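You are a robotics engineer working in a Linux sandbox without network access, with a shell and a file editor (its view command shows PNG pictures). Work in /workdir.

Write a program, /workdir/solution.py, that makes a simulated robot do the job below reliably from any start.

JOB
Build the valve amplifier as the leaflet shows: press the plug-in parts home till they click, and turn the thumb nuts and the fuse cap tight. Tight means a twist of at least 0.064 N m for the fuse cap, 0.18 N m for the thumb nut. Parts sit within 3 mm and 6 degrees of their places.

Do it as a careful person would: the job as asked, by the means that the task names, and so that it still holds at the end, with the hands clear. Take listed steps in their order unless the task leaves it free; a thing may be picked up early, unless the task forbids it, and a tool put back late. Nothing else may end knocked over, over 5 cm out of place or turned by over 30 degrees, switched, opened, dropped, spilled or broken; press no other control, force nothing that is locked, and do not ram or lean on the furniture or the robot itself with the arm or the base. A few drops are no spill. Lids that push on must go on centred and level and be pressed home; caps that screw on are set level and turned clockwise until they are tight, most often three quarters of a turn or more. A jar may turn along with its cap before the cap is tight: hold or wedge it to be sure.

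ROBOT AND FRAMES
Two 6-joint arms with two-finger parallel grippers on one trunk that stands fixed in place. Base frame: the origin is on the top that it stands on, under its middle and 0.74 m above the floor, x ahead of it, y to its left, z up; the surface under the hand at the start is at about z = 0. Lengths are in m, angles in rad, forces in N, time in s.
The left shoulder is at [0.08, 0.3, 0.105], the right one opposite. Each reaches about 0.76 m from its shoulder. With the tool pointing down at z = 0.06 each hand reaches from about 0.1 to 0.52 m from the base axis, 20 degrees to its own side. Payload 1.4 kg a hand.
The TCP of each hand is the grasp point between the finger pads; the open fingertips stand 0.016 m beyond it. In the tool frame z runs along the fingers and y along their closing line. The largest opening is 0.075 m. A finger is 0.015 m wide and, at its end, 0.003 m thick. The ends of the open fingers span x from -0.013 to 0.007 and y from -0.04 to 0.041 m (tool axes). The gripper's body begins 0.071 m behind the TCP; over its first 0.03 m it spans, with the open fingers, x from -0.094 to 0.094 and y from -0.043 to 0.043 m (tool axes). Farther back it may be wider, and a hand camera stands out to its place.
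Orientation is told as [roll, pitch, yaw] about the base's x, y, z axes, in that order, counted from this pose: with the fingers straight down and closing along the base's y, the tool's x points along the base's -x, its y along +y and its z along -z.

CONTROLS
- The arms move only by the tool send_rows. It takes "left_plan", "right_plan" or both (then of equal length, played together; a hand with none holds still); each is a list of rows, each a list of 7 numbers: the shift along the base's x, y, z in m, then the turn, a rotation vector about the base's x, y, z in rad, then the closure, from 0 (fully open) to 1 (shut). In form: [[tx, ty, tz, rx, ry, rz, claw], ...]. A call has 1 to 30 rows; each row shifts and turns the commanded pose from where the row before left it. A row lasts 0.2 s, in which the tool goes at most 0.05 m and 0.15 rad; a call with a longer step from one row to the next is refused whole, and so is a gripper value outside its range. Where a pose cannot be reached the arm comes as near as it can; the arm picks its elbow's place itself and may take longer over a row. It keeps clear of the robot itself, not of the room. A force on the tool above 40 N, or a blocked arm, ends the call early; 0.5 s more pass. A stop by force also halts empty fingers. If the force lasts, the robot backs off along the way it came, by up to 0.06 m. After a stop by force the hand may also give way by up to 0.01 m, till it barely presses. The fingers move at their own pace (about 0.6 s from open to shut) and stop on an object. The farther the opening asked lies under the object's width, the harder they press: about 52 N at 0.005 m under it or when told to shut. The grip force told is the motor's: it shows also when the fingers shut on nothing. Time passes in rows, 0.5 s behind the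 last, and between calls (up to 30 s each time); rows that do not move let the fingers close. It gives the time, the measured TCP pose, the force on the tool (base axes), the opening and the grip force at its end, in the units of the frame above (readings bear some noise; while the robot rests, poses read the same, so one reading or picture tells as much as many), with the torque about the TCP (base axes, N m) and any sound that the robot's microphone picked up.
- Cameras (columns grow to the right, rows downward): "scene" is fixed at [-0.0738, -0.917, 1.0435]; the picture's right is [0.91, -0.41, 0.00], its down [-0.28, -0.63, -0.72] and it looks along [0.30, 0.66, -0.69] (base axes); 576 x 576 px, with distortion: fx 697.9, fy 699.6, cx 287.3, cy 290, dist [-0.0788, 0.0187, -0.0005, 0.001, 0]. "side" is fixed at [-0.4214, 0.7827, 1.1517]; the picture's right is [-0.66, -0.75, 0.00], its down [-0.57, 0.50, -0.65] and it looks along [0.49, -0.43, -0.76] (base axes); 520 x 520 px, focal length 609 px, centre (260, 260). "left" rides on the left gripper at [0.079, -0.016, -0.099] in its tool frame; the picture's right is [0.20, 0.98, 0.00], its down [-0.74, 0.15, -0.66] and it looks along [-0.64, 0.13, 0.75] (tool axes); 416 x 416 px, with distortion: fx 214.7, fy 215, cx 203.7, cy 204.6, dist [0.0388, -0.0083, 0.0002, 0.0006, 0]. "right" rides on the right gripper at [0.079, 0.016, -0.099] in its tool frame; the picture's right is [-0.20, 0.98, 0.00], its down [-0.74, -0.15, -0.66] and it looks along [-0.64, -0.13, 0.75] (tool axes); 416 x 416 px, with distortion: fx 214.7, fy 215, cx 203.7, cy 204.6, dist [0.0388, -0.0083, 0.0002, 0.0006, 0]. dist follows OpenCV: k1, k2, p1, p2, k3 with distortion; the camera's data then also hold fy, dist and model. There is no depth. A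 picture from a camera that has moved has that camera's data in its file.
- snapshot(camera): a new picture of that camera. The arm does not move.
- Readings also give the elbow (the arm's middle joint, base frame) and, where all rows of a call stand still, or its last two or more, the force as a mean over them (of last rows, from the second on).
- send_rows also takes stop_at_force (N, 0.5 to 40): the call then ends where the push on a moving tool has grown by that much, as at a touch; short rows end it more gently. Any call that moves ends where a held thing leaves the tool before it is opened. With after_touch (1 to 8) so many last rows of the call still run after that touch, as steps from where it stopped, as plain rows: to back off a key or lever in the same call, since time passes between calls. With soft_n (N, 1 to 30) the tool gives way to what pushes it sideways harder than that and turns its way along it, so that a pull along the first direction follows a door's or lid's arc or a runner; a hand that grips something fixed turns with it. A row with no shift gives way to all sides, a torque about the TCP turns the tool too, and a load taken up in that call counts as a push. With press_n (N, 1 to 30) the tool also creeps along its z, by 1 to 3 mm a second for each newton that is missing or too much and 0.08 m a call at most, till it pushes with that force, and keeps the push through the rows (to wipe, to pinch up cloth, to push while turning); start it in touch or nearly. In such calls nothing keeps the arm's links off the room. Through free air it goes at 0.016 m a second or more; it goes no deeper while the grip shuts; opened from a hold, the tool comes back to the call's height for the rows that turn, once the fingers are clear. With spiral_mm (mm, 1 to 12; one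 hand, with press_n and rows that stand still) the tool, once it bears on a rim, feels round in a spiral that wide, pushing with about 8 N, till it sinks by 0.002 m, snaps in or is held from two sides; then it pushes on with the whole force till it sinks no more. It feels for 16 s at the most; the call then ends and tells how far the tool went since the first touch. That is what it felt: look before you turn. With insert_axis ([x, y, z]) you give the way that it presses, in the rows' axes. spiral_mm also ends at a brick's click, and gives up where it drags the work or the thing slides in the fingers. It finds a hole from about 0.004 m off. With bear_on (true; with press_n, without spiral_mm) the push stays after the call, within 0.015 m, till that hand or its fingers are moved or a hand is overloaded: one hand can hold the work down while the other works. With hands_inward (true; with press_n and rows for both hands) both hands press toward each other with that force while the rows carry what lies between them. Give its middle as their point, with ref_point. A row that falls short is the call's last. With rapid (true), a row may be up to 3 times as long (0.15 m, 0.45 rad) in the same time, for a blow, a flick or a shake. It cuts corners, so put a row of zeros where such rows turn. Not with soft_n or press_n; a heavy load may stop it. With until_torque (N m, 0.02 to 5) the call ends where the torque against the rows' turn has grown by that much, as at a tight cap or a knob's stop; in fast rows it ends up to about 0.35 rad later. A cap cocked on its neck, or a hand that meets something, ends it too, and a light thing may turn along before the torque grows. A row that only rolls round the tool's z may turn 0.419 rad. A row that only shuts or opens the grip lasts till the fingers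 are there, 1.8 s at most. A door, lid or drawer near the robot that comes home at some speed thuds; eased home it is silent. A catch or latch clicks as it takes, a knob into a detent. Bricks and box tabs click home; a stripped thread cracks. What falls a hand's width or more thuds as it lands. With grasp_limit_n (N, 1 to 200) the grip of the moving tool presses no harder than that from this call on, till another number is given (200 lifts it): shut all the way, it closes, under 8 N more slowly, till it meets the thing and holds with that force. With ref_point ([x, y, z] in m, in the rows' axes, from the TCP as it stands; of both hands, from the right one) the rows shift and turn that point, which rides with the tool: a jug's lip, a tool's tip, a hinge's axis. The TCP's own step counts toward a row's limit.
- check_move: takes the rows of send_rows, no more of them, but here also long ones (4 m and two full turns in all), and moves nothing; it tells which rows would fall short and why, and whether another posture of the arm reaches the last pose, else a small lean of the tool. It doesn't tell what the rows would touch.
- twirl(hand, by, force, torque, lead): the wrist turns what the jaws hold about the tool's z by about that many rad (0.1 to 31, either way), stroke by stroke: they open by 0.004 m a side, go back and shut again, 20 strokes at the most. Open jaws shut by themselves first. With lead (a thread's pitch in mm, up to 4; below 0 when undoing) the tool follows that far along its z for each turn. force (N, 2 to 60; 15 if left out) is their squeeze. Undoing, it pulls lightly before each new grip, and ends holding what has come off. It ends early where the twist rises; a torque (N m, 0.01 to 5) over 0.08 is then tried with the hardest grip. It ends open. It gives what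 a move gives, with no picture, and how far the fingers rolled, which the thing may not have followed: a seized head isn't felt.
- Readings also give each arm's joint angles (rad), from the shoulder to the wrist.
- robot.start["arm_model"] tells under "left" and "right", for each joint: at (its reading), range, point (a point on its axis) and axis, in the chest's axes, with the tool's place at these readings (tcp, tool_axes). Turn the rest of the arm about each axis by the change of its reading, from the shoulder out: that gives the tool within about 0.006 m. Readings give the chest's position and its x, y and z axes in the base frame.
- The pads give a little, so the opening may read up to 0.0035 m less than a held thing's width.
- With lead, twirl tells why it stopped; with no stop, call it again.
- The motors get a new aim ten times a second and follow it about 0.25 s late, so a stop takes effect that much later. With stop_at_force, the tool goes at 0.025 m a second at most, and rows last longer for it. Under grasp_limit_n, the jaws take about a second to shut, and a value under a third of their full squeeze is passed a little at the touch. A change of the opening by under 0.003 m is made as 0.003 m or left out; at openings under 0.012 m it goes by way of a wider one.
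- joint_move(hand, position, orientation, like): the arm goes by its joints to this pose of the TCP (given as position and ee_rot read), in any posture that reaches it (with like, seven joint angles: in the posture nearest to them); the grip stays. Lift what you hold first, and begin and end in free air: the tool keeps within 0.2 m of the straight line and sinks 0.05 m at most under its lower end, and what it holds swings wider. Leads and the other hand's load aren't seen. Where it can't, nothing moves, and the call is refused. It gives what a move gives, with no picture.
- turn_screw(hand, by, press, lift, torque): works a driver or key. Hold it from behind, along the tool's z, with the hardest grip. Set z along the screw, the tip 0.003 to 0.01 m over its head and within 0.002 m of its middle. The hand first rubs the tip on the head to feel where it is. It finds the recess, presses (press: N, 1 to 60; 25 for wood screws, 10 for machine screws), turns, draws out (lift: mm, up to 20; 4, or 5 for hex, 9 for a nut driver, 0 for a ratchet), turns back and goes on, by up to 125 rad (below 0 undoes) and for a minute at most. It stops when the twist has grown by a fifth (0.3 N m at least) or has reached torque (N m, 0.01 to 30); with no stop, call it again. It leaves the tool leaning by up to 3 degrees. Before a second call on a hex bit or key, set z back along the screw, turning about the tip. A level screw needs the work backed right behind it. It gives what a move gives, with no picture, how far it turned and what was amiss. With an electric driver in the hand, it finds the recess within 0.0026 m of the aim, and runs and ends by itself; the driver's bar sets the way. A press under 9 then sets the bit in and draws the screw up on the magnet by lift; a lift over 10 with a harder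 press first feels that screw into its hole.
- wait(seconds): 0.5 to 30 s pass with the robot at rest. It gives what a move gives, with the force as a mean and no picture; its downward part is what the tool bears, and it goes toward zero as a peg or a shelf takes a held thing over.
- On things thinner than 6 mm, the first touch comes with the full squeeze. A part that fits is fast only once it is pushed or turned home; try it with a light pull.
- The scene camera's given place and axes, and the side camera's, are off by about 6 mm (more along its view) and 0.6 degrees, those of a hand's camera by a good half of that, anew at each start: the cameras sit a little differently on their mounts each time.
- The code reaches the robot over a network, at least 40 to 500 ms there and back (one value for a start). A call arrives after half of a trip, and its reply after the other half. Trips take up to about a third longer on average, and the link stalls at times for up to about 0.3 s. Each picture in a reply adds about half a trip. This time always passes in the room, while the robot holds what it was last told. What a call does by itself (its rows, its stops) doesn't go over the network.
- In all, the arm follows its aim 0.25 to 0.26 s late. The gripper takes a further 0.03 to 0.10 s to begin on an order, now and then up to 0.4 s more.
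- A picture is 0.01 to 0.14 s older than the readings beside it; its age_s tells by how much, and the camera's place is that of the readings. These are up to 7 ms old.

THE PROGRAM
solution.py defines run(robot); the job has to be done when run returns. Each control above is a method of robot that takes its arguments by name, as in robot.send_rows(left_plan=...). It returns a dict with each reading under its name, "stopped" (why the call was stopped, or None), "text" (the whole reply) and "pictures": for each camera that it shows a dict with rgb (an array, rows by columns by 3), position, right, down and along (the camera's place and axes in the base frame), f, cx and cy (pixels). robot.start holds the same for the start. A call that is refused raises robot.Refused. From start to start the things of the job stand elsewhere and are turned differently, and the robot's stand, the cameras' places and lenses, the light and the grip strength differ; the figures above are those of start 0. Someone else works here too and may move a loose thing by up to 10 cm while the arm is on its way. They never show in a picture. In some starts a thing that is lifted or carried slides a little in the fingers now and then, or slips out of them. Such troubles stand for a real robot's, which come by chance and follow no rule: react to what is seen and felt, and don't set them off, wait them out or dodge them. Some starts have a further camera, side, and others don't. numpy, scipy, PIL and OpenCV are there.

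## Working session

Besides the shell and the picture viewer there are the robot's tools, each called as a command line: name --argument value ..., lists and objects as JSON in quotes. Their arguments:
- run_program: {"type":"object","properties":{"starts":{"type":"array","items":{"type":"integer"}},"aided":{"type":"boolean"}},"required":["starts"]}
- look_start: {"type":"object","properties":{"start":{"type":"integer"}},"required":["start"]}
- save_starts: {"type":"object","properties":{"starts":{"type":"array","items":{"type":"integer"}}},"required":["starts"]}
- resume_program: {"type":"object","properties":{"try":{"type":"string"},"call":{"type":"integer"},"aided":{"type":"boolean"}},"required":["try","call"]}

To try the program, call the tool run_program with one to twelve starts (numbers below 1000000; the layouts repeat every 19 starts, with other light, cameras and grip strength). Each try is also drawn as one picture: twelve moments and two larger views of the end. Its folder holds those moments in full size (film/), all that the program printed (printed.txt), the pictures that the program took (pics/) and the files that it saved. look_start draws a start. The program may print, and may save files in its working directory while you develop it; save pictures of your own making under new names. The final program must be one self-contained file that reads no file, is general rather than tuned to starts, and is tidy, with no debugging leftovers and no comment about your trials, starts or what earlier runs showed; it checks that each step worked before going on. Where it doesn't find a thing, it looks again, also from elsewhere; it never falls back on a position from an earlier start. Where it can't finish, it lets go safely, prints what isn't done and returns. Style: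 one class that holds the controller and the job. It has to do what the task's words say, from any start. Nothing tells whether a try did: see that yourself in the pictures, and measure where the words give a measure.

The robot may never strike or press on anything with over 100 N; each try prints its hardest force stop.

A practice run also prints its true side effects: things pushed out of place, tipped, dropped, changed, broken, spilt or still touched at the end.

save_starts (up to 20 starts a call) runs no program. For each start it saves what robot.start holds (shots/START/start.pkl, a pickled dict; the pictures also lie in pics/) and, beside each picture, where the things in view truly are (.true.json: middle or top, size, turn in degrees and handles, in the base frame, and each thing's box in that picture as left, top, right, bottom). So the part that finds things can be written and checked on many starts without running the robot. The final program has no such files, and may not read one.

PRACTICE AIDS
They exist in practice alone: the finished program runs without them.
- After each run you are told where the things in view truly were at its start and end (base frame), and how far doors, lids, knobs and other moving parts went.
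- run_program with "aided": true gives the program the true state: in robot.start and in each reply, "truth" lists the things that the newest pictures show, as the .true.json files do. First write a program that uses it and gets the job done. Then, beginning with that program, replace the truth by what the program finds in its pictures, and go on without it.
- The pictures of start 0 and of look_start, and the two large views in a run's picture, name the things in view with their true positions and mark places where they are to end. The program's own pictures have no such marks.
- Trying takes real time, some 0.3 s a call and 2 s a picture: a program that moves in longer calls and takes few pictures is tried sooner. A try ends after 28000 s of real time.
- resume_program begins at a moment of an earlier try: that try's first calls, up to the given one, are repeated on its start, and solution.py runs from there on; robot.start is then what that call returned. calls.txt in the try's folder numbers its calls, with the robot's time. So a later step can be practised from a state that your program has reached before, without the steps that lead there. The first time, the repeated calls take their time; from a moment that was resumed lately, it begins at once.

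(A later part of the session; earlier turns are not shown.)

```bash
cd /workdir; cat src/40_plan* 
```

```text
# ---------------------------------------------------------------- planning and calibration

LEVERS = np.array([.5, .6, .45, .28, .22, .14])     # how far each joint moves the hand at most, per radian


def between(a, b, step=.02):
    """Postures from a to b, so near together that nothing on the arm jumps by more than step."""
    return np.linspace(a, b, int(np.linalg.norm((b - a) * LEVERS) * 1.3 / step) + 2)


def find_way(free, start, goal, random):
    """Corners of a way from one posture to another on which free(postures) holds, or None."""
    def clear(a, b):
        return free(between(a, b)).all()

    def trace(tree, index):
        return [] if index is None else trace(tree, tree[index][1]) + [tree[index][0]]

    def grow(tree, target):
        index = int(np.argmin([np.linalg.norm((q - target) * LEVERS) for q, _ in tree]))
        line = between(tree[index][0], target)
        count = int(np.argmin(np.r_[free(line), False]))
        if count == len(line) or count > 2:
            tree.append((line[count - 1 if count == len(line) else count - 2], index))
        return count == len(line)

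    if clear(start, goal):
        return [start, goal]
    trees = [(start, None)], [(goal, None)]
    for attempt in range(300):
        first, second = trees[attempt % 2], trees[1 - attempt % 2]
        target = start + (goal - start) * random.random() + random.normal(size=6) * min(.25 + attempt / 80, .9)
        grow(first, np.clip(target - [0, .25, .15, 0, 0, 0], LOWER + .1, UPPER - .1))
        if grow(second, first[-1][0]):
            way = trace(trees[0], len(trees[0]) - 1) + trace(trees[1], len(trees[1]) - 1)[-2::-1]
            for _ in range(2):
                dense = [q for a, b in zip(way, way[1:]) for q in between(a, b, .12)[:-1]] + way[-1:]
                way, index = dense[:1], 0
                while index < len(dense) - 1:
                    index = next(k for k in range(len(dense) - 1, index, -1) if k == index + 1 or clear(dense[index], dense[k]))
                    way.append(dense[index])
                way.reverse()
            return way
    return None


def rows_along(hand, aims, pace=1.):
    """Rows that take the commanded joint angles through these aims, starting and ending gently."""
    def rows(q):
        T = link_frames(pose(None, ROOT[hand]), q)[:, 6]
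        return np.c_[np.diff(T[:, :3, 3], axis=0),
                     Rotation.from_matrix(T[1:, :3, :3] @ T[:-1, :3, :3].transpose(0, 2, 1)).as_rotvec()]

    aims = np.vstack([between(a, b, .01)[:-1] for a, b in zip(aims, aims[1:])] + [aims[-1]])
    fine = rows(aims)
    needed = np.max([np.linalg.norm(fine[:, :3], axis=1) / .048, np.linalg.norm(fine[:, 3:], axis=1) / .145,
                     abs(np.diff(aims, axis=0)).max(1) / .25], axis=0)
    time = np.r_[0, np.cumsum(needed / pace + 1e-9)]
    for count in itertools.count(1):
        steps = np.minimum(np.minimum(np.arange(count), np.arange(count)[::-1]) + 1, 2.5) / 2.5
        if steps.sum() >= time[-1]:
            marks = np.r_[0, steps.cumsum()] * time[-1] / steps.sum()
            return list(rows(np.array([np.interp(marks, time, joint) for joint in aims.T]).T))


def grasp(height, lean=0., depth=0.):
    """The tool in a part's frame: it points at the axis at this height, leans from it, and stays back by depth."""
    return shift(z=height) @ turn(Y, lean) @ DOWN @ shift(z=-depth)


def turns(count=24):
    return np.array([turn(Z, angle) for angle in np.arange(count) * 2 * np.pi / count])


def shifts(direction, lengths):
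    return np.array([pose(None, direction * length) for length in lengths])


def spins(kind, count=30):
    """The turns about its z that leave a part as it is."""
    return turns(2 if kind == "guard" else count)


def top_grasps(kind):
    """Grasps along a part's axis, leaning more or less, and what each costs."""
    leans = np.array([0, -8, 8, -15, 16, 24, 32]) * DEG
    offsets = np.array([0, -30, 30, -58, 58, -85, 85] if kind == "guard" else [0]) * MM
    return (np.array([shift(x) @ grasp(PARTS[kind].hold, lean) for x in offsets for lean in leans]),
            np.add.outer((offsets / .05) ** 2, 5 * abs(leans)).ravel())


def meeting_grasps(giver, grip, kind, grasps, costs):
    """The taker's grasps with its fingers across the giver's, so that each hand centres the part one way, and their costs."""
    def hand_at(hand, T, stages):
        balls = [robot_balls(hand, np.tile(T @ shift(z=-back), (7, 1, 1)), PARTS[kind].width + spare) for back, spare in stages]
        return [np.concatenate([part[len(LINK_BALLS):] for part in parts]) for parts in zip(*balls)]

    across = math.atan2(grip[1, 1], grip[1, 0])
    grasps = np.vstack([turn(Z, across + half) @ grasps for half in (0, np.pi)])
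    costs = np.tile(np.array(costs, float), 2)
    giving = hand_at(giver, np.eye(4), ((0, 0), (0, .014), (.012, .014), (.03, .014)))
    for k, held in enumerate(grasps):
        centres, radii = hand_at(OTHER[giver], grip @ held, ((0, 0), (0, .022), (.02, .022)))
        gaps = (cdist(centres, giving[0]) - giving[1]).min(1) - radii
        costs[k] += np.inf if gaps.min() < MM else (np.maximum(1 - gaps / (.004 + radii), 0) ** 2).sum() / 6
    return grasps, costs


def side_grasps(heights, tilts, rolls, skews=(0,)):
    """Grasps across a lying part, whose x is up, and what each costs. A tilt is an angle and whether the hand is turned round."""
    options = list(itertools.product(heights, tilts, rolls, skews))
    return (np.array([shift(z=height) @ turn(X, skew * DEG) @ turn(Z, roll * DEG) @ grasp(0, (90 + tilt) * DEG) @ turn(Z, np.pi * back)
                      for height, (tilt, back), roll, skew in options]),
            np.array([(tilt / 50) ** 2 + (roll / 20) ** 2 + (skew / 18) ** 2 for _, (tilt, _), roll, skew in options]))


def lying(kind):
    """The pose of a round part that lies at the origin, along x."""
    radius, _, middle = SHAPES[kind].half
    return along(X, radius * Z, Z) @ shift(z=-middle)


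def tipped(kind, angle):
    """The pose of a part that is tipped by an angle from the way it rests, and touches the mat."""
    T = turn(Y, angle) @ (lying(kind) if PARTS[kind].inset else np.eye(4))
    balls = balls_of(thing(kind, T))
    return shift(z=(balls[:, 3] - apply(T, balls[:, :3])[:, 2]).max() * (angle != 0)) @ T


@functools.lru_cache(None)
def foot_grasps(giver, kind):
    """Grasps by the foot of a lying part, and what each costs together with each top grasp of the other hand."""
    grasps, costs = side_grasps([PARTS[kind].inset], [(0, 0), (15, 0), (-15, 0), (28, 0), (30, 1), (40, 1)], (0, -10, 10, -20, 20))
    held = grasps @ shifts(-Z, clear_of_mat(lying(kind) @ grasps, PARTS[kind].width + .022))
    tops = top_grasps(kind)[0]
    meetings = np.array([meeting_grasps(giver, inverse(T), kind, tops, np.zeros(len(tops)))[1] for T in held])
    return grasps, costs[:, None] + meetings.reshape(len(held), 2, -1).min(1) / 2


def all_round(kind, grasps, costs):
    """These grasps from all sides."""
    return (spins(kind)[:, None] @ grasps).reshape(-1, 4, 4), np.tile(costs, len(spins(kind)))


def any_grasps(item):
    """Grasps that are good enough to move a part to a better spot."""
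    middle = item.shape.middle[2]
    if item.kind == "guard":
        return all_round(item.kind, *top_grasps(item.kind))
    if lies(item):
        heights = middle + max(middle - 14 * MM, 0) * np.array([0, -.5, .5, -1, 1])
        grasps, costs = side_grasps(heights, itertools.product(range(-50, 51, 10), (0, 1)), range(-32, 33, 8), (0, -25, 25, -42, 42))
        return grasps, costs + np.repeat(abs(heights - middle) * 15, len(costs) // 5)
    leans = np.arange(-60, 61, 5)
    grasps = np.array([grasp(max(middle, 2 * middle - 16 * MM), lean * DEG, 4 * MM) for lean in leans])
    return all_round(item.kind, grasps if item.T[2, 2] > 0 else shift(z=2 * middle) @ turn(X, np.pi) @ grasps, (leans / 35) ** 2)


def clear_of_mat(tools, width):
    """How far each tool pose has to stay back for its fingers to clear the mat."""
    fingers = FINGER_BALLS[:9] + [0, width / 2, 0, 0]
    fingers = np.vstack([fingers, fingers * [1, -1, 1, 1]])
    lowest = (tools[:, 2, :3] @ fingers[:, :3].T - fingers[:, 3]).min(1) + tools[:, 2, 3]
    return np.maximum(1.5 * MM - lowest, 0) / -tools[:, 2, 2]


# What differs between an arm and its readings: the root's pose, the joints' zeros, the camera's seat, and sag.
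MOUNT = {"left": from_twist([-.5987, -.4877, 1.3038, .079, -.0164, -.0994]),
         "right": from_twist([-.5147, -.6322, 1.6907, .079, .0164, -.0994])}
MODEL_SPREAD = np.array([.012] * 3 + [.008] * 3 + [.02] * 3 + [.05] * 3 + [.004] * 3 + [.002, .002, .006]
                        + [1e-6, .05, .05, .15, .15, .15])
CHASSIS_SPREAD = np.array([.02, .02, .02])          # turn, x, y
VIEW_NOISE = np.array([.0012] * 3 + [.0003] * 3)    # of a camera's pose, beyond the model


def arm_model(hand, values):
    return Record(root=pose(None, ROOT[hand]) @ from_twist(values[:6]), zero=values[6:12],
                  mount=MOUNT[hand] @ from_twist(values[12:18]), sag=values[18:])


def true_angles(model, motor, way=0):
    return motor + model.zero + model.sag * gravity_load(model.root, motor) - BACKLASH * way


def motor_angles(model, q, way=0):
    return q - model.zero - model.sag * gravity_load(model.root, q - model.zero) + BACKLASH * way


def seen_from(frame, axes, points):
    """Twists in a frame of turns about these lines."""
    R = frame[:3, :3]
    return np.c_[axes @ R, np.cross(axes, frame[:3, 3] - points) @ R].T


def camera_slopes(hand, values, motor, way, chassis):
    """A hand camera's pose, and how it moves against the chassis with both arms' models and the chassis' pose."""
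    model = arm_model(hand, values.reshape(-1)[:48].reshape(2, 24)[HANDS.index(hand)])
    frames = link_frames(model.root, true_angles(model, motor, way))
    T = frames[6] @ model.mount
    joints = seen_from(T, *joint_lines(frames))
    slides = np.r_[np.zeros((3, 3)), T[:3, :3].T]
    own = np.hstack([seen_from(T, np.eye(3), ROOT[hand]), slides, joints, np.eye(6), joints * gravity_load(model.root, motor)])
    both = [own, 0 * own] if hand == "left" else [0 * own, own]
    return T, np.hstack(both + [-seen_from(T, Z[None], chassis[:3, 3]), -slides[:, :2]])


def view_weight(told):
    """Information on a camera's pose from its picture, less what the model of the arm cannot follow."""
    return np.linalg.inv(np.linalg.inv(told + np.eye(6)) + np.diag(VIEW_NOISE ** 2))


def fit_models(sights, guess, values):
    """Both arms' models and the chassis' pose from sights of it; gives the values, that pose and their covariance."""
    prior = 1 / np.r_[MODEL_SPREAD, MODEL_SPREAD, CHASSIS_SPREAD] ** 2
    for round_ in range(5):
        chassis = shift(*values[49:]) @ guess @ turn(Z, values[48])
        H, g = np.diag(prior), -prior * values
        for sight in sights:
            T, J = camera_slopes(sight.hand, values, sight.motor, sight.way, chassis)
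            error = to_twist(inverse(T) @ chassis @ sight.T)
            weight = sight.weight / (1 + (round_ > 1) * error @ sight.weight @ error / 30)
            H, g = H + J.T @ weight @ J, g + J.T @ weight @ error
        values = values + np.linalg.solve(H, g)
    return values, shift(*values[49:]) @ guess @ turn(Z, values[48]), np.linalg.inv(H)
```

```bash
cd /workdir; cat src/50_control*
```

```text
PARKED = {hand: np.array([.5 * SIDE[hand], -.35, 1.55, 1.2, 0, 0]) for hand in HANDS}
ASIDE = {hand: np.array([2.2 * SIDE[hand], -.25, 1.5, 1.4, 0, 0]) for hand in HANDS}
FRICTION = np.array([.8, 2.7, 2.3, 7, 7.5, 8.5]) * 1e-3      # how far each joint trails its command
STIFFNESS = np.array([450, 450, 450, 10, 10, 10])            # N m per radian


class Builder:
    """The controller of both arms, and the job."""

    def __init__(self, robot):
        self.robot = robot
        self.random = np.random.default_rng(0)
        self.things = [thing("stand", np.eye(4)), thing("bases", np.eye(4))]
        self.mats = dict.fromkeys(robot.start["pictures"], MAT)
        self.cameras = {name: given_pose(picture) for name, picture in robot.start["pictures"].items() if name not in HANDS}
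        self.lenses = {name: lens_of(picture) for name, picture in robot.start["pictures"].items()}
        self.arms = {hand: Record(model=arm_model(hand, np.zeros(24)), trim=np.eye(4), motor=None, way=np.zeros(6),
                                  claw=0., load=None, grip=None) for hand in HANDS}
        self.clicked, self.fitted, self.in_work, self.parked, self.misses = False, {}, None, PARKED, []
        self.reply = self.read(robot.start)
        for arm in self.arms.values():
            arm.aim = arm.motor

    # ------------------------------------------------------------ the state of the arms

    def read(self, reply):
        self.clicked |= "snap" in reply["text"] or "click" in reply["text"]
        for hand, arm in self.arms.items():
            j, s = reply[hand + "_joint angles"], -SIDE[hand]
            motor = np.array([s * j[0], j[1], j[3], j[4], s * (np.pi / 2 - j[5]), s * j[6]])
            R = Rotation.from_euler("xyz", reply[hand + "_ee_rot"]).as_matrix()
            from_pose = joint_angles(pose(None, ROOT[hand]), pose(R @ DOWN[:3, :3], reply[hand + "_position"]))
            if (abs(from_pose - motor) < .02).all():
                motor = (motor + from_pose) / 2
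            if arm.motor is not None:
                arm.way = np.where(abs(motor - arm.motor) > .003, np.sign(motor - arm.motor), arm.way)
            arm.motor, arm.width = motor, reply[hand + "_width"]
            arm.force, arm.torque = np.array(reply[hand + "_contact_force"]), np.array(reply[hand + "_ft_torque"])
            if arm.load:
                arm.load.T = self.tool(hand) @ arm.grip
        return reply

    def posture(self, hand):
        arm = self.arms[hand]
        return true_angles(arm.model, arm.motor, arm.way)

    def root(self, hand):
        return self.arms[hand].trim @ self.arms[hand].model.root

    def tool(self, hand):
        return link_frames(self.root(hand), self.posture(hand))[6]

    def reach(self, hand, T):
        return joint_angles(self.root(hand), T)

    def reach_or_fail(self, hand, T):
        q = self.reach(hand, T)
        if np.isnan(q).any():
            raise RuntimeError(f"out of the {hand} arm's reach")
        return q

    def leant(self, hand, T):
        """The pose leant outward about its TCP by as little as the arm's reach and limits ask."""
        axis = np.cross(unit((T[:3, 3] - ROOT[hand]) * [1, 1, 0]), Z)
        poses = np.array([pose(turn(axis, angle * DEG)[:3, :3] @ T[:3, :3], T[:3, 3]) for angle in range(0, 31, 2)])
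        return poses[np.minimum(joint_margin(self.reach(hand, poses) - self.arms[hand].model.zero), .04).argmax()]

    def balls(self, hand, q=None, width=None, load=None):
        q = self.posture(hand) if q is None else q
        return robot_balls(hand, link_frames(self.root(hand), q), self.arms[hand].width if width is None else width, load)

    def load_balls(self, item, grip):
        if item is None:
            return None
        balls = balls_of(item)
        return np.c_[apply(grip, balls[:, :3]), balls[:, 3]]

    def surroundings(self, skip=()):
        """The solids that stand about, without the loads and the things to skip."""
        skip = [id(item) for item in list(skip) + [arm.load for arm in self.arms.values()]]
        return solids_of([item for item in self.things if id(item) not in skip])

    def gaps(self, hand, postures, solids, width=None, load=None, other=None, floor=0.):
        """Distance of each of the arm's balls from the mat, the solids, the arm and other balls; -1 out of reach."""
        postures = np.asarray(postures)
        valid = joint_margin(postures - self.arms[hand].model.zero) > 0
        centres, radii = self.balls(hand, postures[valid], width, load)
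        links = len(LINK_BALLS)
        least = np.minimum(gap_to_solids(centres, radii, solids), centres[..., 2] - radii - floor * (radii < .005))
        own = np.linalg.norm(centres[:, links:, None] - centres[:, None, :12], axis=-1) - radii[links:, None] - radii[:12]
        least[:, links:] = np.minimum(least[:, links:], own.min(2) - .004)
        if other is not None:
            apart = (cdist(centres.reshape(-1, 3), other[0]) - other[1]).min(1)
            least = np.minimum(least, apart.reshape(least.shape) - radii)
        gaps = np.full(postures.shape[:-1] + (len(radii) - 3,), -1.)
        gaps[valid] = least[:, 3:]
        return gaps

    def clearance(self, *arguments, **options):
        return self.gaps(*arguments, **options).min(-1)

    def is_clear(self, hand, postures, margin):
        """Whether these postures keep a margin from everything, with the other arm parked."""
        return self.clearance(hand, postures, self.surroundings(), other=self.other_balls(hand, self.parked)) > margin

    def other_balls(self, hand, postures=None):
        """The other arm's balls, with the room that the robot wants round its links."""
        other = self.arms[OTHER[hand]]
        centres, radii = self.balls(OTHER[hand], postures and postures[OTHER[hand]], load=self.load_balls(other.load, other.grip))
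        return centres, radii + np.pad(np.where(np.arange(len(LINK_BALLS)) < 4, .004, .025), (0, len(radii) - len(LINK_BALLS)))

    # ------------------------------------------------------------ moving

    def send(self, hand, rows, **options):
        """Plays rows of shifts and turns with the hand's present closure; tells whether they ran to their end."""
        rows = [[float(v) for v in row] + [float(self.arms[hand].claw)] for row in rows]
        for first in range(0, len(rows), 30):
            self.reply = self.read(self.robot.send_rows(**{hand + "_plan": rows[first:first + 30]}, **options))
            if self.reply["stopped"]:
                return False
        return True

    def drive(self, hand, *legs, pace=1., rest=0, touch=False, **options):
        """Goes through legs of postures, leading each joint by what its friction takes.

        In free air the command is then known from where the arm got to; in touch it is kept as it was given.
        """
        arm = self.arms[hand]
        aim, way, rows = arm.aim, arm.way, []
        at = true_angles(arm.model, aim - way * FRICTION, way)
        for leg in legs:
            aims = [aim]
            for q in leg:
                moves = abs(q - at) > FRICTION / 3
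                way, at = np.where(moves, np.sign(q - at), way), np.where(moves, q, at)
                aims.append(motor_angles(arm.model, at, way) + way * FRICTION)
            aim, rows = aims[-1], rows + rows_along(hand, aims, pace)
        done = self.send(hand, rows + [np.zeros(6)] * rest, **options)
        if not done:
            arm.aim = arm.motor
        else:
            arm.way, arm.aim = way, aim if touch else arm.motor + way * FRICTION
        return done

    def travel(self, hand, goal, margin=.012, rest=0):
        """Goes round everything to a posture; nearer than margin only at the ends, or where there is no other way."""
        arm = self.arms[hand]
        solids, load, balls = self.surroundings(), self.load_balls(arm.load, arm.grip), self.other_balls(hand)
        ends = np.clip([self.posture(hand), goal], LOWER + arm.model.zero + .002, UPPER + arm.model.zero - .002)
        if not abs(ends[1] - goal).max() < .03:
            raise RuntimeError(f"out of the {hand} arm's reach")
        width = max(arm.width, OPEN * (1 - arm.claw))
        room = self.clearance(hand, ends, solids, width, load, balls)

        def free(postures):
            away = np.linalg.norm((postures[:, None] - ends) * LEVERS, axis=-1)
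            needed = care * np.minimum(margin, ((room - .002) / care + .1 * away).min(1))
            return self.clearance(hand, postures, solids, width, load, balls) > needed

        for care in (1, .6, .3):
            way = find_way(free, *ends, self.random)
            if way:
                break
        else:
            raise RuntimeError(f"no free way for the {hand} arm")
        if not self.drive(hand, *[[q] for q in way[1:]], rest=rest):
            raise RuntimeError(f"the {hand} arm was stopped: {self.reply['stopped']}")

    def park(self, hand):
        if abs(self.posture(hand) - self.parked[hand]).max() > .1:
            self.travel(hand, self.parked[hand], .02)

    def line(self, hand, start, end, step=.015):
        """Postures that take the tool straight from one pose to another."""
        motion = to_twist(inverse(start) @ end)
        count = int(max(np.linalg.norm(motion[3:]) / step, np.linalg.norm(motion[:3]) / .14)) + 1
        return self.reach_or_fail(hand, np.array([start @ from_twist(motion * k / count) for k in range(1, count + 1)]))

    def glide(self, hand, T, step=.015, **options):
        return self.drive(hand, self.line(hand, self.tool(hand), T, step), **options)

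    def settle(self, hand, T, tip=0., within=.7 * MM, tries=3):
        """Corrects the tool till the point that lies tip beyond it rests where this pose puts it, or bears on something."""
        for _ in range(tries):
            q, now = self.posture(hand), self.tool(hand)
            point, error = apply(now, tip * Z), apply(T, tip * Z) - apply(now, tip * Z)
            if error[2] < 0 and self.arms[hand].force[2] > 12:
                break
            if np.linalg.norm(to_twist(inverse(now) @ T)[:3]) > 1.2 * DEG or np.linalg.norm(error) > 5 * MM:
                self.glide(hand, T, rest=1)
            elif np.linalg.norm(error) > within:
                axes, points = joint_lines(link_frames(self.root(hand), q))
                q[:3] += np.linalg.solve(np.cross(axes, point - points)[:3].T, error)
                self.drive(hand, [q], rest=1)

    def bear(self, hand, T, force, tip=None, pace=.15):
        """Goes to a pose with the joints led so far that a point of the tool, or the held part's foot, pushes with a force."""
        q = self.reach_or_fail(hand, T)
        axes, points = joint_lines(link_frames(self.root(hand), q))
        tip = self.arms[hand].grip[:, 3] if tip is None else tip
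        lead = np.cross(axes, (T @ tip)[:3] - points) @ force / STIFFNESS
        return self.drive(hand, [np.clip(q + lead, LOWER - .01, UPPER + .01)], pace=pace, rest=1, touch=True)

    def set_fingers(self, hand, width, **options):
        self.arms[hand].claw = float(np.clip(1 - width / OPEN, 0, 1))
        self.send(hand, [np.zeros(6)], **options)

    # ------------------------------------------------------------ looking

    def look(self, camera):
        picture = self.robot.snapshot(camera=camera)["pictures"][camera]
        T = self.tool(camera) @ self.arms[camera].model.mount if camera in HANDS else self.cameras[camera]
        centres, radii = (np.concatenate(part) for part in zip(*map(self.balls, HANDS)))
        lens, image = lens_of(picture), cv2.GaussianBlur(picture["rgb"].astype(np.float32), (0, 0), .6)
        mask = free_of(lens, len(image), apply(inverse(T), centres), radii)
        mask[int(.69 * len(mask)):] *= camera not in HANDS
        self.mats[camera] = mat_tint(image, mask, self.mats[camera])
        return Record(image=image, lens=lens, T=T, mask=mask, mat=self.mats[camera])

    def look_from(self, hand, posture, margin=.015):
        self.park(OTHER[hand])
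        self.travel(hand, posture, margin, rest=2)
        return self.look(hand)

    def about(self, item):
        """The things that may show beside this one."""
        return [other for other in self.things if other is not item and other.kind not in ("room", "bases")]

    def lookouts(self, hand, lowest, count, farthest=.48):
        """Postures drawn by chance that keep the hand above a height, and its camera's poses there."""
        q = self.random.uniform([-2, -.7, .7, .2, -.9, -1.9], [2, 1.1, 2.6, 1.4, .9, 1.9], (count, 6))
        frames = link_frames(self.root(hand), q)
        cameras = frames[:, 6] @ self.arms[hand].model.mount
        good = (frames[:, 6, 2, 3] > lowest) & (cameras[:, 2, 3] > lowest + .02) & (frames[:, 6, 2, 2] < -.2)
        good &= (frames[:, 6, 0, 3] > .02) & (frames[:, 6, 0, 3] < farthest)
        return q[good], cameras[good]

    def in_sight(self, hand, cameras, points):
        """Points in the frames of these camera poses, and whether they show beyond the fingers."""
        local = (points.reshape(-1, 3) - cameras[:, None, :3, 3]) @ cameras[:, :3, :3]
        local = local.reshape(len(cameras), *points.shape)
        u, v = np.moveaxis(local[..., :2] / np.maximum(local[..., 2:], 1e-3), -1, 0)
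        return local, (abs(u) < .85) & (v > -.85) & ((v < -.15) | ((u > -.25) & (u < .15) & (v < .3)))

    def find_chassis(self):
        """Finds the chassis and the table roughly in the fixed cameras."""
        for swing in (1, 0, -1):
            for hand in HANDS:
                self.drive(hand, [PARKED[hand] * [swing, 1, 1, 1, 1, 1]])
            for camera in self.cameras:
                view = self.look(camera)
                fits = [fit_edges(thing("chassis", T), [view], [], T, [.01, .01, .1, .03, .03, .005], (8, 5, 3, 2, 2))
                        for T in chassis_guesses(view)]
                best = max(fits, key=lambda fit: fit.share * fit.count)
                if best.share > .55 and best.count > 300:
                    self.chassis = thing("chassis", planar(*best.T[:2, 3], math.atan2(best.T[1, 0], best.T[0, 0])))
                    self.room = thing("room", shift(y=table_middle(view)))
                    self.things += [self.chassis, self.room]
                    self.things += [thing("leaflet", self.room.T @ shift(.53, .12 * side) @ LEAFLET_LEAN) for side in BOTH]
                    return
        raise RuntimeError("the chassis is not to be seen")

    def calibrate(self, count=10):
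        """Learns how each arm truly stands, and where the chassis is, from views of it in many postures."""
        guess, sights = self.chassis.T, []
        values, _, covariance = fit_models(sights, guess, np.zeros(51))
        marks = plane_grid((-.15, -.1), (.16, .11), .05, PLATE * MM).reshape(-1, 3)
        for hand in HANDS:
            for _ in range(2 * count):
                seen = sum(sight.hand == hand for sight in sights)
                if seen == count:
                    break
                self.travel(hand, self.best_lookout(hand, apply(self.chassis.T, marks), values, covariance, seen),
                            .035 if seen < 3 else .02, rest=2)
                view, arm = self.look(hand), self.arms[hand]
                J = camera_slopes(hand, values, arm.motor, arm.way, self.chassis.T)[1]
                doubt = J @ covariance @ J.T
                T = self.chassis.T
                if np.trace(doubt[:3, :3]) > .015 ** 2:
                    T = search_edges(view, self.chassis, [], view.T, 1.5 * doubt, self.random)
                fit = fit_edges(thing("chassis", T), [view], [], view.T, [.05] * 3 + [.02] * 3, (12, 8, 5, 3, 2, 2))
                if fit.share > .55 and fit.count > 150:
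                    sights.append(Record(hand=hand, motor=arm.motor, way=arm.way, T=inverse(fit.T) @ view.T,
                                         weight=view_weight(fit.told * 100 / fit.count)))
                    values, self.chassis.T, covariance = fit_models(sights, guess, values)
                    for name, own in zip(HANDS, values[:48].reshape(2, 24)):
                        self.arms[name].model = arm_model(name, own)
            else:
                raise RuntimeError(f"the {hand} camera does not make out the chassis")
            self.travel(hand, PARKED[hand], .02)

    def best_lookout(self, hand, marks, values, covariance, seen):
        """A clear posture not far off whose view of the marks would tell much about the arm."""
        postures, cameras = self.lookouts(hand, .19 if seen < 3 else .155, 20000)
        local, shown = self.in_sight(hand, cameras, marks)
        worth = (shown / np.linalg.norm(local, axis=-1)).sum(1) * (shown.mean(1) > (.7 if seen < 2 else .4))
        some = self.random.permutation(np.argsort(-worth)[:150])[:80]
        some = some[self.clearance(hand, postures[some], self.surroundings(), other=self.balls(OTHER[hand])) > .04]
        gains = []
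        for k in some:
            points = local[k][shown[k]]
            g = np.vstack([np.c_[np.tile(axis, (len(points), 1)), -points[:, :2] @ axis / points[:, 2]] / points[:, 2:]
                           for axis in np.eye(2)]) * self.lenses[hand].f[0]
            slopes = np.c_[np.cross(np.vstack([points, points]), g), g]
            J = camera_slopes(hand, values, postures[k], 0, self.chassis.T)[1]
            gain = np.linalg.slogdet(np.eye(6) + view_weight(slopes.T @ slopes) @ J @ covariance @ J.T)[1]
            gains.append(gain - 2 * np.linalg.norm((postures[k] - self.posture(hand)) * LEVERS))
        if not gains:
            raise RuntimeError(f"the {hand} camera cannot get a view of the chassis")
        return postures[some[int(np.argmax(gains))]]
```

```bash
cd /workdir; cat src/55_find*
```

```text
    # ------------------------------------------------------------ finding the parts

    def loose(self, kind=None):
        """The parts, of one kind or of all, that are neither fitted nor held."""
        return [item for item in self.things if item.kind in PARTS and kind in (None, item.kind) and not item.fitted
                and all(item is not arm.load for arm in self.arms.values())]

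    def forget(self, items):
        self.things = [item for item in self.things if all(item is not gone for gone in items)]

    def mat_grid(self, cell, z, border=0., middle=None, radius=None):
        """A grid over the mat less a border, or over what lies round a point of it."""
        low, high = TABLE + self.room.T[:2, 3] + [[border], [-border]]
        if middle is not None:
            middle = np.clip(middle[:2], low, high)
            low, high = np.maximum(low, middle - radius), np.minimum(high, middle + radius)
        return plane_grid(low, high, cell, z)

    def views_of(self, spots, wanted=1., earlier=()):
        """Takes one view after another, till all these spots are seen as clearly as wanted."""
        big = [item for item in self.things if item.kind in ("chassis", "stand")]
        spots = spots.reshape(-1, 3)
        spots = spots[gap_to_solids(spots, 0, solids_of(big)) > .01]
        lack = np.maximum(wanted - sum((clarity_in(without(view, big), spots) for view in earlier), np.zeros(len(spots))), 0)
        owner, views = np.where(spots[:, 1] > 0, *HANDS), list(earlier)
        for hand in HANDS:
            postures, cameras = self.lookouts(hand, .165, 4000)
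            local, shown = self.in_sight(hand, cameras, spots)
            hopes = (shown * clarity(cameras[:, None, :3, 3], local[..., 2], spots)).astype(np.float32)
            for _ in range(25):
                gains = np.minimum(hopes, lack) @ (lack * ((owner == hand) | (hand == HANDS[1])))
                some = np.argsort(-gains / (1 + 2 * np.linalg.norm((postures - self.posture(hand)) * LEVERS, axis=1)))[:100]
                some = some[self.is_clear(hand, postures[some], .03)]
                if not len(some) or gains[some[0]] < 1.2 * wanted:
                    break
                views.append(self.look_from(hand, postures[some[0]], .025))
                lack = np.maximum(lack - clarity_in(without(views[-1], big), spots), 0)
                hopes[:, hopes[some[0]] > 0] *= .85
                hopes[some[0]] = 0
        return views

    def survey(self):
        """Looks the whole mat over and notes anew everything that lies on it; more closely where a part is missing."""
        views = []
        for wanted in (1., 2.):
            views = self.views_of(self.mat_grid(.03, .01, .06), wanted, views)
            self.forget(self.loose())
            self.find_furniture(views)
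            self.take_stock(views, self.mat_grid(.002, .01, .03))
            self.check_stock()
            if all(self.surplus(kind) == 0 for kind in PARTS):
                break
        return views

    def look_round(self, at, radius):
        """Notes anew the round parts that lie near a point."""
        views = self.views_of(self.mat_grid(radius / 4, .01, .06, at, radius), 2.)
        self.forget([item for item in self.loose() if item.kind in ROUND and abs(centre(item) - at)[:2].max() < radius])
        self.take_stock(views, self.mat_grid(.002, .01, .03, at, radius + .06))

    def search(self, item):
        """Looks for a part round where it was, and then everywhere."""
        if item.kind in ROUND:
            self.look_round(centre(item), .13)
            self.check_stock()
        if item.kind == "fuse":
            self.find_fuse(self.survey())
        elif item.kind == "guard" or self.surplus(item.kind) < 0:
            self.survey()

    def surplus(self, kind):
        """How many more loose parts of a kind are noted than are still to be fitted."""
        return sum(item.kind == kind for item in self.things) - len(PARTS[kind].places)

    def check_stock(self):
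        """Looks again at the parts of each kind of which there seem to be too many, and sorts out mistaken ones."""
        for item in sorted(self.loose(), key=lambda item: item.gain):
            if self.surplus(item.kind) > 0 and any(item is other for other in self.things):
                self.look_round(centre(item), .05)
        swaps = [(rival.gain / item.gain, item, rival) for item in self.loose() for rival in item.rivals]
        for likeness, item, rival in sorted(swaps, key=lambda swap: -swap[0]):
            if likeness > .6 and self.surplus(item.kind) > 0 > self.surplus(rival.kind):
                vars(item).update(vars(rival))
        for item in sorted(self.loose(), key=lambda item: item.gain):
            if self.surplus(item.kind) > 0:
                self.forget([item])

    def find_furniture(self, views):
        """Notes the leaflet, the rack with the fuse in it, and the guard, which comes on a cradle."""
        self.forget([item for item in self.things if item.kind in ("leaflet", "rack")])
        grid = self.mat_grid(.005, 0, .04)[:, 96:]
        odd = votes([without(view, self.about(None)) for view in views], grid, unlike_mat)
        _, T = best_rectangle(odd, grid, (.2, .42), np.arange(-20, 21, 2) * DEG)
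        self.things.append(thing("leaflet", T @ shift(-.1) @ LEAFLET_LEAN))
        known, grid = [item for item in self.about(None) if item.kind != "cradle"], self.mat_grid(.004, .018, .04)
        warm = votes([without(view, known) for view in views], grid, lambda tint: warmth(tint) > .9)
        score, T = best_rectangle(warm, grid, (.19, .12), np.arange(0, 180, 3) * DEG)
        if score > .5:
            fits = [fit_edges(thing("rack", T @ turn(Z, half)), best_views(views, T[:3, 3], 5), known, T,
                              [0, 0, .05, .005, .005, 0]) for half in (0, np.pi)]
            self.things.append(thing("rack", max(fits, key=lambda fit: fit.share).T))
            if self.surplus("fuse") < 0:
                self.things.append(thing("fuse", self.things[-1].T @ FUSE_IN_RACK))
        score, T = best_rectangle(warm, grid, (.316, .046), np.arange(0, 180, 2) * DEG)
        if score > .5 and self.surplus("guard") < 0:
            fits = [fit_edges(thing("guard", T @ shift(z=height)), best_views(views, T[:3, 3], 6), known, T,
                              [0, 0, .05, .005, .005, .001], (10, 6, 4, 2, 2)) for height in (0, CRADLE)]
            self.things.append(thing("guard", max(fits, key=lambda fit: fit.share).T))
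            if self.things[-1].T[2, 3] > CRADLE / 2:
                self.forget([item for item in self.things if item.kind == "cradle"])
                self.things.append(thing("cradle", self.things[-1].T @ shift(z=-CRADLE)))

    def find_fuse(self, views):
        """Notes the fuse on the mat instead of in its rack, if the views show it there."""
        grid = self.mat_grid(.002, .003, .03)
        odd = votes([without(view, self.about(None)) for view in views], grid, unlike_mat)
        score, T = best_rectangle(odd, grid, (.032, .006), np.arange(0, 180, 10) * DEG)
        self.note("fuse", "score", round(score, 2))
        if score > .68:
            self.forget(self.loose("fuse"))
            self.things.append(thing("fuse", T @ lying("fuse")))

    def take_stock(self, views, grid):
        """Notes the round parts that the views show on this grid and that are not known yet."""
        odd = votes([without(view, self.about(None)) for view in views], grid, unlike_mat)
        waiting = blobs(odd > .4, grid)
        while waiting:
            blob = waiting.pop(0)
            at = blob.grid[blob.cells].mean(0)
            others = [item for item in self.about(None) if np.linalg.norm(centre(item) - at) < np.linalg.norm(item.shape.half) + .15]
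            if gap_to_solids(blob.grid[blob.cells], 0, solids_of(others)).max() > .008:
                item = identify(blob, ROUND, views, others)
                self.note("blob", blob, item)
                if item:
                    self.things.append(item)
                    waiting += blobs(blob.cells & (gap_to_solids(blob.grid, 0, solids_of([item])) > .004), blob.grid)

    def close_view(self, T):
        """The hand and posture for a view of the point T from near by, and as far as can be along its z; or None."""
        point, options = T[:3, 3], [(0, None)]
        for hand in HANDS:
            postures, cameras = self.lookouts(hand, .07, 40000, .6)
            local, shown = self.in_sight(hand, cameras, point + .025 * np.array([X, Y, -X, -Y]))
            to = unit(cameras[:, :3, 3] - point)
            worth = shown.all(1) * (np.minimum(to @ T[:3, 2], .7) + .2) * (to[:, 2] > .5) / np.maximum(local[..., 2].mean(1), .13)
            some = np.argsort(-worth)[:min((worth > 0).sum(), 800)]
            for k in some[self.is_clear(hand, postures[some], .02)][:60]:
                eye = cameras[k, :3, 3]
                if cast(self.about(None), eye, (point - eye)[None])[0][0] > .88:
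                    options.append((worth[k] + 2 - np.linalg.norm((postures[k] - self.posture(hand)) * LEVERS), (hand, postures[k])))
        return max(options, key=lambda option: option[0])[1]

    def inspect(self, item):
        """Looks at the ends of a lying part till it is clear which is its foot; tells whether they can be seen."""
        evidence, others = .2 * (item.kind != "can"), self.about(item)
        for _ in range(3):
            lookouts = [self.close_view(T) for T in ends_of(item)]
            if not all(lookouts):
                return False
            views = [self.look_from(*lookout) for lookout in lookouts]
            if refine(item, views, others, (.006, .002)).density < .4:
                raise RuntimeError(f"the {item.kind} is not where it was")
            if not PARTS[item.kind].glass:
                item.T = fit_edges(item, views, others, pose(None, centre(item)), [0, 0, .1, .004, .004, .001], (5, 3, 2)).T
            evidence += right_way_round(item, views, others)
            self.note("ends", item.kind, evidence)
            if abs(evidence) > .5:
                break
        if evidence < 0:
            item.T = turned_round(item).T
            refine(item, views, others)
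        item.known_end = True
        return True
```

```bash
cd /workdir; cat src/60_handle*
```

```text
    # ------------------------------------------------------------ taking and passing on

    def rate_lines(self, hand, lines, width, skip=(), slack=False):
        """What speaks against each of these lines of tool poses: tight gaps and joints near their limits.

        A plan keeps a little in reserve; with slack, that is used up.
        """
        q = self.reach(hand, lines)
        room = joint_margin(q - self.arms[hand].model.zero).min(-1)
        rates, some = np.full(len(lines), np.inf), room > (0 if slack else .04)
        links = [part[:len(LINK_BALLS)] for part in self.other_balls(hand, self.parked)]
        gaps = self.gaps(hand, q[some], self.surroundings(skip), width, other=links, floor=-.006).min(-2)
        crowding = (np.maximum(1 - gaps / .008, 0) ** 2).sum(-1) / 3
        rates[some] = np.where(gaps.min(-1) > -.003 * slack, crowding + 2 * np.maximum(1 - room[some] / .25, 0) ** 2, np.inf)
        return rates

    def plan_pick(self, hand, item, grasps, costs, slack=False):
        """The best way to take a thing from where it is, unlike those that failed: its cost, the grasp and the opening."""
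        best, lift = Record(hand=hand, cost=np.inf), LIFT / (1 + slack)
        for T in (miss.T for miss in self.misses if miss.hand == hand):
            costs = costs + 4 * np.exp(-(((item.T @ grasps - T) / [.8, .8, .8, .04]) ** 2).sum((1, 2)))
        for spare, cost in ((.022, 0), (.014, .3), (.008, .9), (.042, 1.)):
            width = min(PARTS[item.kind].width + spare, OPEN)
            back = clear_of_mat(item.T @ grasps, width)
            held = grasps @ shifts(-Z, back)
            rates = costs + cost + (np.maximum(back - .007, 0) / .005) ** 2
            skew = abs(held[:, 2, 1])
            fair = np.nonzero((back < .0135) & (width * np.sqrt(1 - skew ** 2) > PARTS[item.kind].width + .034 * skew + .002))[0]
            for some in np.array_split(fair[np.argsort(rates[fair])], len(fair) // 200 + 1):
                some = some[rates[some] < best.cost]
                if len(some):
                    tools = (item.T @ held[some])[:, None]
                    lines = np.concatenate([tools @ shifts(-Z, (0, .015, .045)), shift(z=lift) @ tools], 1)
                    totals = rates[some] + self.rate_lines(hand, lines, width, [item], slack)
                    if totals.min() < best.cost:
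                        best = Record(hand=hand, cost=totals.min(), held=held[some[totals.argmin()]], width=width, lift=lift)
        return best

    def rate_place(self, hand, kind, tools, slack=False):
        """What speaks against fitting a part with these poses of the tool, which are given for the part at height zero."""
        spec = PARTS[kind]
        heights = np.linspace(spec.seat, max(spec.over + .014, spec.seat + clearing(kind)), 5)
        lines = shifts(Z, heights) @ tools[..., None, :, :]
        return self.rate_lines(hand, lines.reshape(-1, 5, 4, 4), spec.width + .012, slack=slack).reshape(tools.shape[:-2])

    def plan_route(self, item, fits):
        """The best way to take a part such that it gets to its place; fits tells what each top grasp costs there."""
        plans = [Record(cost=np.inf)]
        for hand in HANDS:
            if item.T[2, 2] > .7:
                plans.append(self.plan_pick(hand, item, *all_round(item.kind, top_grasps(item.kind)[0], fits[hand])))
            elif lies(item) and PARTS[item.kind].inset:
                grasps, costs = foot_grasps(hand, item.kind)
                plans.append(self.plan_pick(hand, item, grasps, (costs + fits[OTHER[hand]]).min(1)))
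        return min(plans, key=lambda plan: plan.cost)

    def close_on(self, hand, item):
        """Shuts the fingers on a part, which centres it between them and turns it square to them."""
        arm, spec = self.arms[hand], PARTS[item.kind]
        self.set_fingers(hand, 0, grasp_limit_n=200)
        if abs(arm.width - spec.width) > .004:
            raise RuntimeError(f"the {hand} hand missed the {item.kind}")
        grip, flat = inverse(self.tool(hand)) @ item.T, np.array([1, 0, 1])
        pinched = -grip[:3, 3] @ grip[:3, 2]
        grip = along(grip[:3, 2] * flat, apply(grip, pinched * Z) * flat, grip[:3, 0] * (flat if item.kind == "guard" else 1))
        arm.load, arm.grip, arm.taken = item, *[grip @ shift(z=-pinched)] * 2

    def close_in(self, hand, T):
        """Takes the open fingers slowly round a part."""
        done = self.glide(hand, T @ shift(z=-.003), rest=1, stop_at_force=25)
        if done:
            self.settle(hand, T)
        if not done or np.linalg.norm((self.tool(hand) - T)[:3, 3]) > .006:
            raise RuntimeError(f"something is in the way of the {hand} hand")

    def locate(self, item, view):
        """Measures in a close view where a part is; tells whether it is still there."""
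        others, doubt, before = self.about(item), .004, centre(item)
        if item.kind == "fuse" and not lies(item):
            rack = next(other for other in others if other.kind == "rack")
            fit = fit_edges(rack, [view], self.about(rack), item.T, [0, 0, .02, .004, .004, .001], (8, 5, 3, 2))
            self.note("rack", item.kind, fit)
            if fit.share < .4:
                return False
            rack.T, item.T, doubt = fit.T, fit.T @ FUSE_IN_RACK, .0005
        elif item.kind != "guard":
            match = refine(item, [view], others)
            self.note("locate", item.kind, (round(match.density, 2), round(match.seen, 2)))
            if match.density < .4:
                return False
        fit = fit_edges(item, [view], others, pose(None, centre(item)),
                        [0, 0, .1 * (lies(item) or item.kind == "guard"), doubt, doubt, .0005], (8, 5, 3, 2))
        self.note("pick fit", item.kind, fit)
        item.T = fit.T
        # One view leaves the distance open: share what it has found between the part's place and the arm's height.
        ray = unit(centre(item) - view.T[:3, 3])
        weights = ray / np.array([.004, .004, .0015]) ** 2
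        item.T = pose(None, ray * np.clip((before - centre(item)) @ weights / (ray @ weights), -.006, .006)) @ item.T
        return item.kind != "guard" or fit.share > .4

    def pick_up(self, item, plan):
        hand, arm = plan.hand, self.arms[plan.hand]
        arm.claw = 1 - plan.width / OPEN
        self.misses.append(Record(hand=hand, T=item.T @ plan.held))
        if not self.locate(item, self.look_from(hand, self.reach(hand, item.T @ plan.held @ shift(z=-.045)), .012)):
            raise RuntimeError(f"the {item.kind} is not where it was")
        self.close_in(hand, item.T @ plan.held)
        self.close_on(hand, item)
        self.misses.pop()
        self.glide(hand, shift(z=plan.lift) @ self.tool(hand), rest=2)
        self.check_load(hand, self.look(hand))

    def holds(self, hand):
        arm = self.arms[hand]
        return arm.load is not None and abs(arm.width - PARTS[arm.load.kind].width) < .004

    def check_load(self, hand, view):
        """Measures how the part sits in the fingers, and objects if it has slid or swung in them. Glass shows too faintly."""
        arm, tool = self.arms[hand], self.tool(hand)
        item, pads = arm.load, tool @ shift(z=.008)
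        if not self.holds(hand):
            raise RuntimeError(f"the {item.kind} slipped out of the {hand} hand")
        if PARTS[item.kind].glass:
            return

        def fit_from(motion, swing, slide):
            start = thing(item.kind, pads @ motion @ shift(z=-.008) @ arm.taken)
            return fit_edges(start, [view], self.about(item), pads, [.01, swing, .01, slide, .0007, slide], (8, 5, 3, 2))

        fit, slid = fit_from(np.eye(4), .02, .0012), False
        self.note("in hand", item.kind, fit)
        if fit.share < .3:
            fits = [fit_from(motion @ turn(Y, angle * DEG), .1, .003) for angle in range(-60, 61, 15)
                    for motion in shifts(unit(-tool[2, :3] * [1, 0, 1]), (0, .008, .016))]
            best = max(fits, key=lambda other: other.share * min(other.count, 60))
            gains = [match_colours(thing(item.kind, either.T), [view], self.about(item)).gain for either in (fit, best)]
            if best.share > fit.share + .25 and gains[1] > 1.15 * gains[0] + 120:
                fit, slid = best, True
        item.T, arm.grip = fit.T, inverse(tool) @ fit.T
        if slid:
            raise RuntimeError(f"the {item.kind} has slid in the {hand} hand")

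    def plan_meeting(self, giver, grasps, costs):
        """The giver's posture and the taker's grasp for passing a part on in the air, rather over the mat than the work."""
        taker, arm = OTHER[giver], self.arms[giver]
        width, links = PARTS[arm.load.kind].width, len(LINK_BALLS)
        grasps, costs = meeting_grasps(giver, arm.grip, arm.load.kind, grasps, costs)
        some = np.nonzero(np.isfinite(costs))[0]
        q = self.random.uniform(LOWER + .25, UPPER - .25, (60000, 6))
        q[:, 0] = -SIDE[giver] * self.random.uniform(.2, 1.6, len(q))
        tools = link_frames(self.root(giver), q)[:, 6]
        x, y, z = tools[:, :3, 3].T
        good = (x > .1) & (x < .48) & (abs(y) < .2) & (z > .1) & (z < .33)
        q, tools = q[good], tools[good]
        poses = tools[:, None] @ arm.grip @ grasps[some]
        room = np.minimum(*[joint_margin(self.reach(taker, poses @ shift(z=-back))) for back in (0, .045)])
        room = np.minimum(room, joint_margin(self.reach(giver, tools @ shift(z=-.04)))[:, None])
        far = np.linalg.norm((q - self.posture(giver)) * LEVERS, axis=1)
        aside = gap_to_solids(tools[:, :3, 3] * [1, 1, 0] + .03 * Z, 0, solids_of([self.chassis]), .08)
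        rates = costs[some] + (far + 3 * tools[:, 2, 3] - 10 * aside)[:, None] - 2 * np.minimum(room, .35)
        rates[room < .15] = np.inf
        solids, load = self.surroundings(), self.load_balls(arm.load, arm.grip)
        for index in np.argsort(rates, axis=None)[:400]:
            i, k = np.unravel_index(index, rates.shape)
            if np.isinf(rates[i, k]):
                break
            give = self.reach(giver, tools[i] @ shifts(-Z, (0, .04)))
            take = self.reach(taker, poses[i, k] @ shifts(-Z, (0, .045)))
            if self.clearance(giver, give, solids, width, load).min() > .025 < self.clearance(taker, take, solids).min():
                (a, r), (b, s) = self.balls(giver, give[0]), self.balls(taker, take[0])
                apart = cdist(a, b) - r[:, None] - s
                if min(apart[:links].min(), apart[:, :links].min()) > .035:
                    return q[i], grasps[some[k]]
        raise RuntimeError(f"the hands cannot meet to pass on the {arm.load.kind}")

    def hand_over(self, giver, grasps, costs):
        taker, item = OTHER[giver], self.arms[giver].load
        posture, held = self.plan_meeting(giver, grasps, costs)
        self.park(taker)
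        self.travel(giver, posture, rest=1)
        self.check_load(giver, self.look(giver))
        way = self.reach(taker, item.T @ held @ shifts(-Z, (0, .02, .045)))
        for spare in (.04, .034, .028, .022):
            width = min(PARTS[item.kind].width + spare, OPEN)
            if self.clearance(taker, way, self.surroundings(), width, other=self.balls(giver)).min() > .004:
                break
        self.note("spare", item.kind, spare)
        self.arms[taker].claw = 1 - width / OPEN
        self.travel(taker, way[-1], rest=2)
        self.close_in(taker, item.T @ held)
        self.close_on(taker, item)
        self.let_go(giver, self.tool(giver) @ shift(z=-.04))
        self.check_load(taker, self.look(taker))

    def let_go(self, hand, away, spare=.014):
        arm = self.arms[hand]
        arm.load = None
        self.set_fingers(hand, min(arm.width + spare, OPEN))
        self.glide(hand, away)

    def plan_spot(self, hand, tilt, fits):
        """The tool's pose that sets the held part down, tipped by tilt, on a free spot of the mat, or None.

        With fits, it is a spot from which the part gets on best.
        """
        arm = self.arms[hand]
        kind = arm.load.kind
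        width, balls, solids = PARTS[kind].width + .014, balls_of(arm.load), self.surroundings()
        holds = tipped(kind, tilt) @ spins(kind) @ inverse(arm.grip)
        holds = holds[(holds[:, 2, 2] < -.5) & (abs(holds[:, 2, 1]) < .4)]
        if not len(holds):
            return None
        sunk = clear_of_mat(holds, width)
        holds = shifts(Z, sunk) @ holds
        spots = self.mat_grid(.02, 0, .08).reshape(-1, 3)
        apart = cdist(spots, [ROOT[hand], ROOT[OTHER[hand]], .1 * Z])
        spots = spots[(spots[:, 0] < .45) & (apart[:, 0] < .55) & (apart.min(1) > .2)]
        spots = np.array([planar(x, y, self.random.uniform(0, 2 * np.pi)) for x, y, _ in spots])
        poses = spots @ tipped(kind, 0)
        centres = balls[:, :3] @ poses[:, :3, :3].transpose(0, 2, 1) + poses[:, None, :3, 3]
        rim = (np.diff(TABLE, axis=0) / 2 - abs(centres[..., :2] - self.room.T[:2, 3] - TABLE.mean(0))).min(2)
        room = np.minimum(gap_to_solids(centres, balls[:, 3], solids, .06), rim - .03).min(1)
        best = Record(cost=np.inf, T=None)
        for count, k in enumerate(np.argsort(self.random.random(len(poses)) * .06 - room)[:300]):
            if best.cost < 1.5 + count / 40:
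                break
            if room[k] > .012:
                tools = (spots[k] @ holds)[:, None]
                lines = np.concatenate([shifts(Z, (0, .015, .04)) @ tools, tools @ shift(z=-.04)], 1)
                rates = self.rate_lines(hand, lines, width) + ((sunk - sunk.min()) / (1.5 * MM)) ** 2
                if rates.min() < best.cost:
                    cost = rates.min() + 20 * (.06 - room[k]) + (self.plan_route(thing(kind, poses[k]), fits).cost if fits else 0)
                    if cost < best.cost:
                        best = Record(cost=cost, T=tools[rates.argmin(), 0])
        self.note("spot", kind, (round(best.cost, 1), count, round(tilt / DEG)))
        return best.T

    def set_down(self, hand, fits=None):
        """Puts the held part on the mat as it rests best; where the grasp does not allow that, tipped as little as can be."""
        item = self.arms[hand].load
        options = itertools.product(np.array([0, 20, -20, 35, -35, 48, -48]) * DEG, (fits, None) if fits else (None,))
        T = next((T for option in options for T in [self.plan_spot(hand, *option)] if T is not None), None)
        if T is None:
            raise RuntimeError(f"no room on the mat for the {item.kind}")
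        self.travel(hand, self.reach(hand, shift(z=.04) @ T))
        if self.glide(hand, T, pace=.2, rest=1, stop_at_force=20):
            self.settle(hand, T, tries=1)
        long = PARTS[item.kind].inset > 0
        rest = along(item.T[:3, 2] * [1, 1, 0], centre(item), Z) if long else along(Z, centre(item), item.T[:3, 0])
        rest[2, 3] = item.shape.half[0 if long else 2]
        self.let_go(hand, self.tool(hand) @ shift(z=-.04))
        item.T = rest @ shift(*-item.shape.middle)

    def relay(self, item, fits):
        """Moves a part to a spot from which it gets to its place; a short one that has fallen over is stood up on the way."""
        for slack in (False, True):
            self.parked = {hand: (ASIDE if slack and self.is_clear(hand, [ASIDE[hand]], .03) else PARKED)[hand] for hand in HANDS}
            plan = min((self.plan_pick(hand, item, *any_grasps(item), slack) for hand in HANDS), key=lambda plan: plan.cost)
            self.note("relay", item.kind, (plan.hand, round(plan.cost, 1)))
            if plan.cost < (np.inf if slack else 4):
                fallen = item.T[2, 2] < .7 and not PARTS[item.kind].inset
                self.pick_up(item, plan)
                if fallen:
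                    self.hand_over(plan.hand, *top_grasps(item.kind))
                return self.set_down(OTHER[plan.hand] if fallen else plan.hand, fits)
        raise RuntimeError(f"no hand gets hold of the {item.kind}")

    def fetch(self, kind, place):
        """Gets a part into a hand that can fit it, and gives that hand."""
        grasps, costs = top_grasps(kind)
        for arm in self.arms.values():
            arm.trim = np.eye(4)
        for slack in (False, True):
            fits = {hand: costs + self.rate_place(hand, kind, place @ spins(kind)[:, None] @ grasps, slack).min(0) for hand in HANDS}
            least = min(fit.min() for fit in fits.values())
            if np.isfinite(least):
                break
        else:
            raise RuntimeError(f"no hand has room at the {kind}'s place")
        self.note("fits", kind, {hand: (int(fit.argmin()), round(fit.min(), 1)) for hand, fit in fits.items()})
        for moves in range(8):
            self.parked = PARKED
            if not self.loose(kind):
                self.survey()
            if not self.loose(kind):
                raise RuntimeError(f"no {kind} is to be seen")
            plan, item = min(((self.plan_route(item, fits), item) for item in self.loose(kind)), key=lambda pair: pair[0].cost)
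            self.in_work = item
            self.note("route", kind, (getattr(plan, "hand", None), round(plan.cost, 1)))
            unsure = lies(item) and PARTS[kind].inset and not item.known_end
            if unsure and self.inspect(item):
                continue
            if unsure or plan.cost > least + 3 + moves:
                self.relay(item, fits)
            else:
                passing = lies(item)
                self.pick_up(item, plan)
                if passing:
                    self.hand_over(plan.hand, grasps, fits[OTHER[plan.hand]])
                return OTHER[plan.hand] if passing else plan.hand
        raise RuntimeError(f"the {kind} does not get into a fitting grasp")
```

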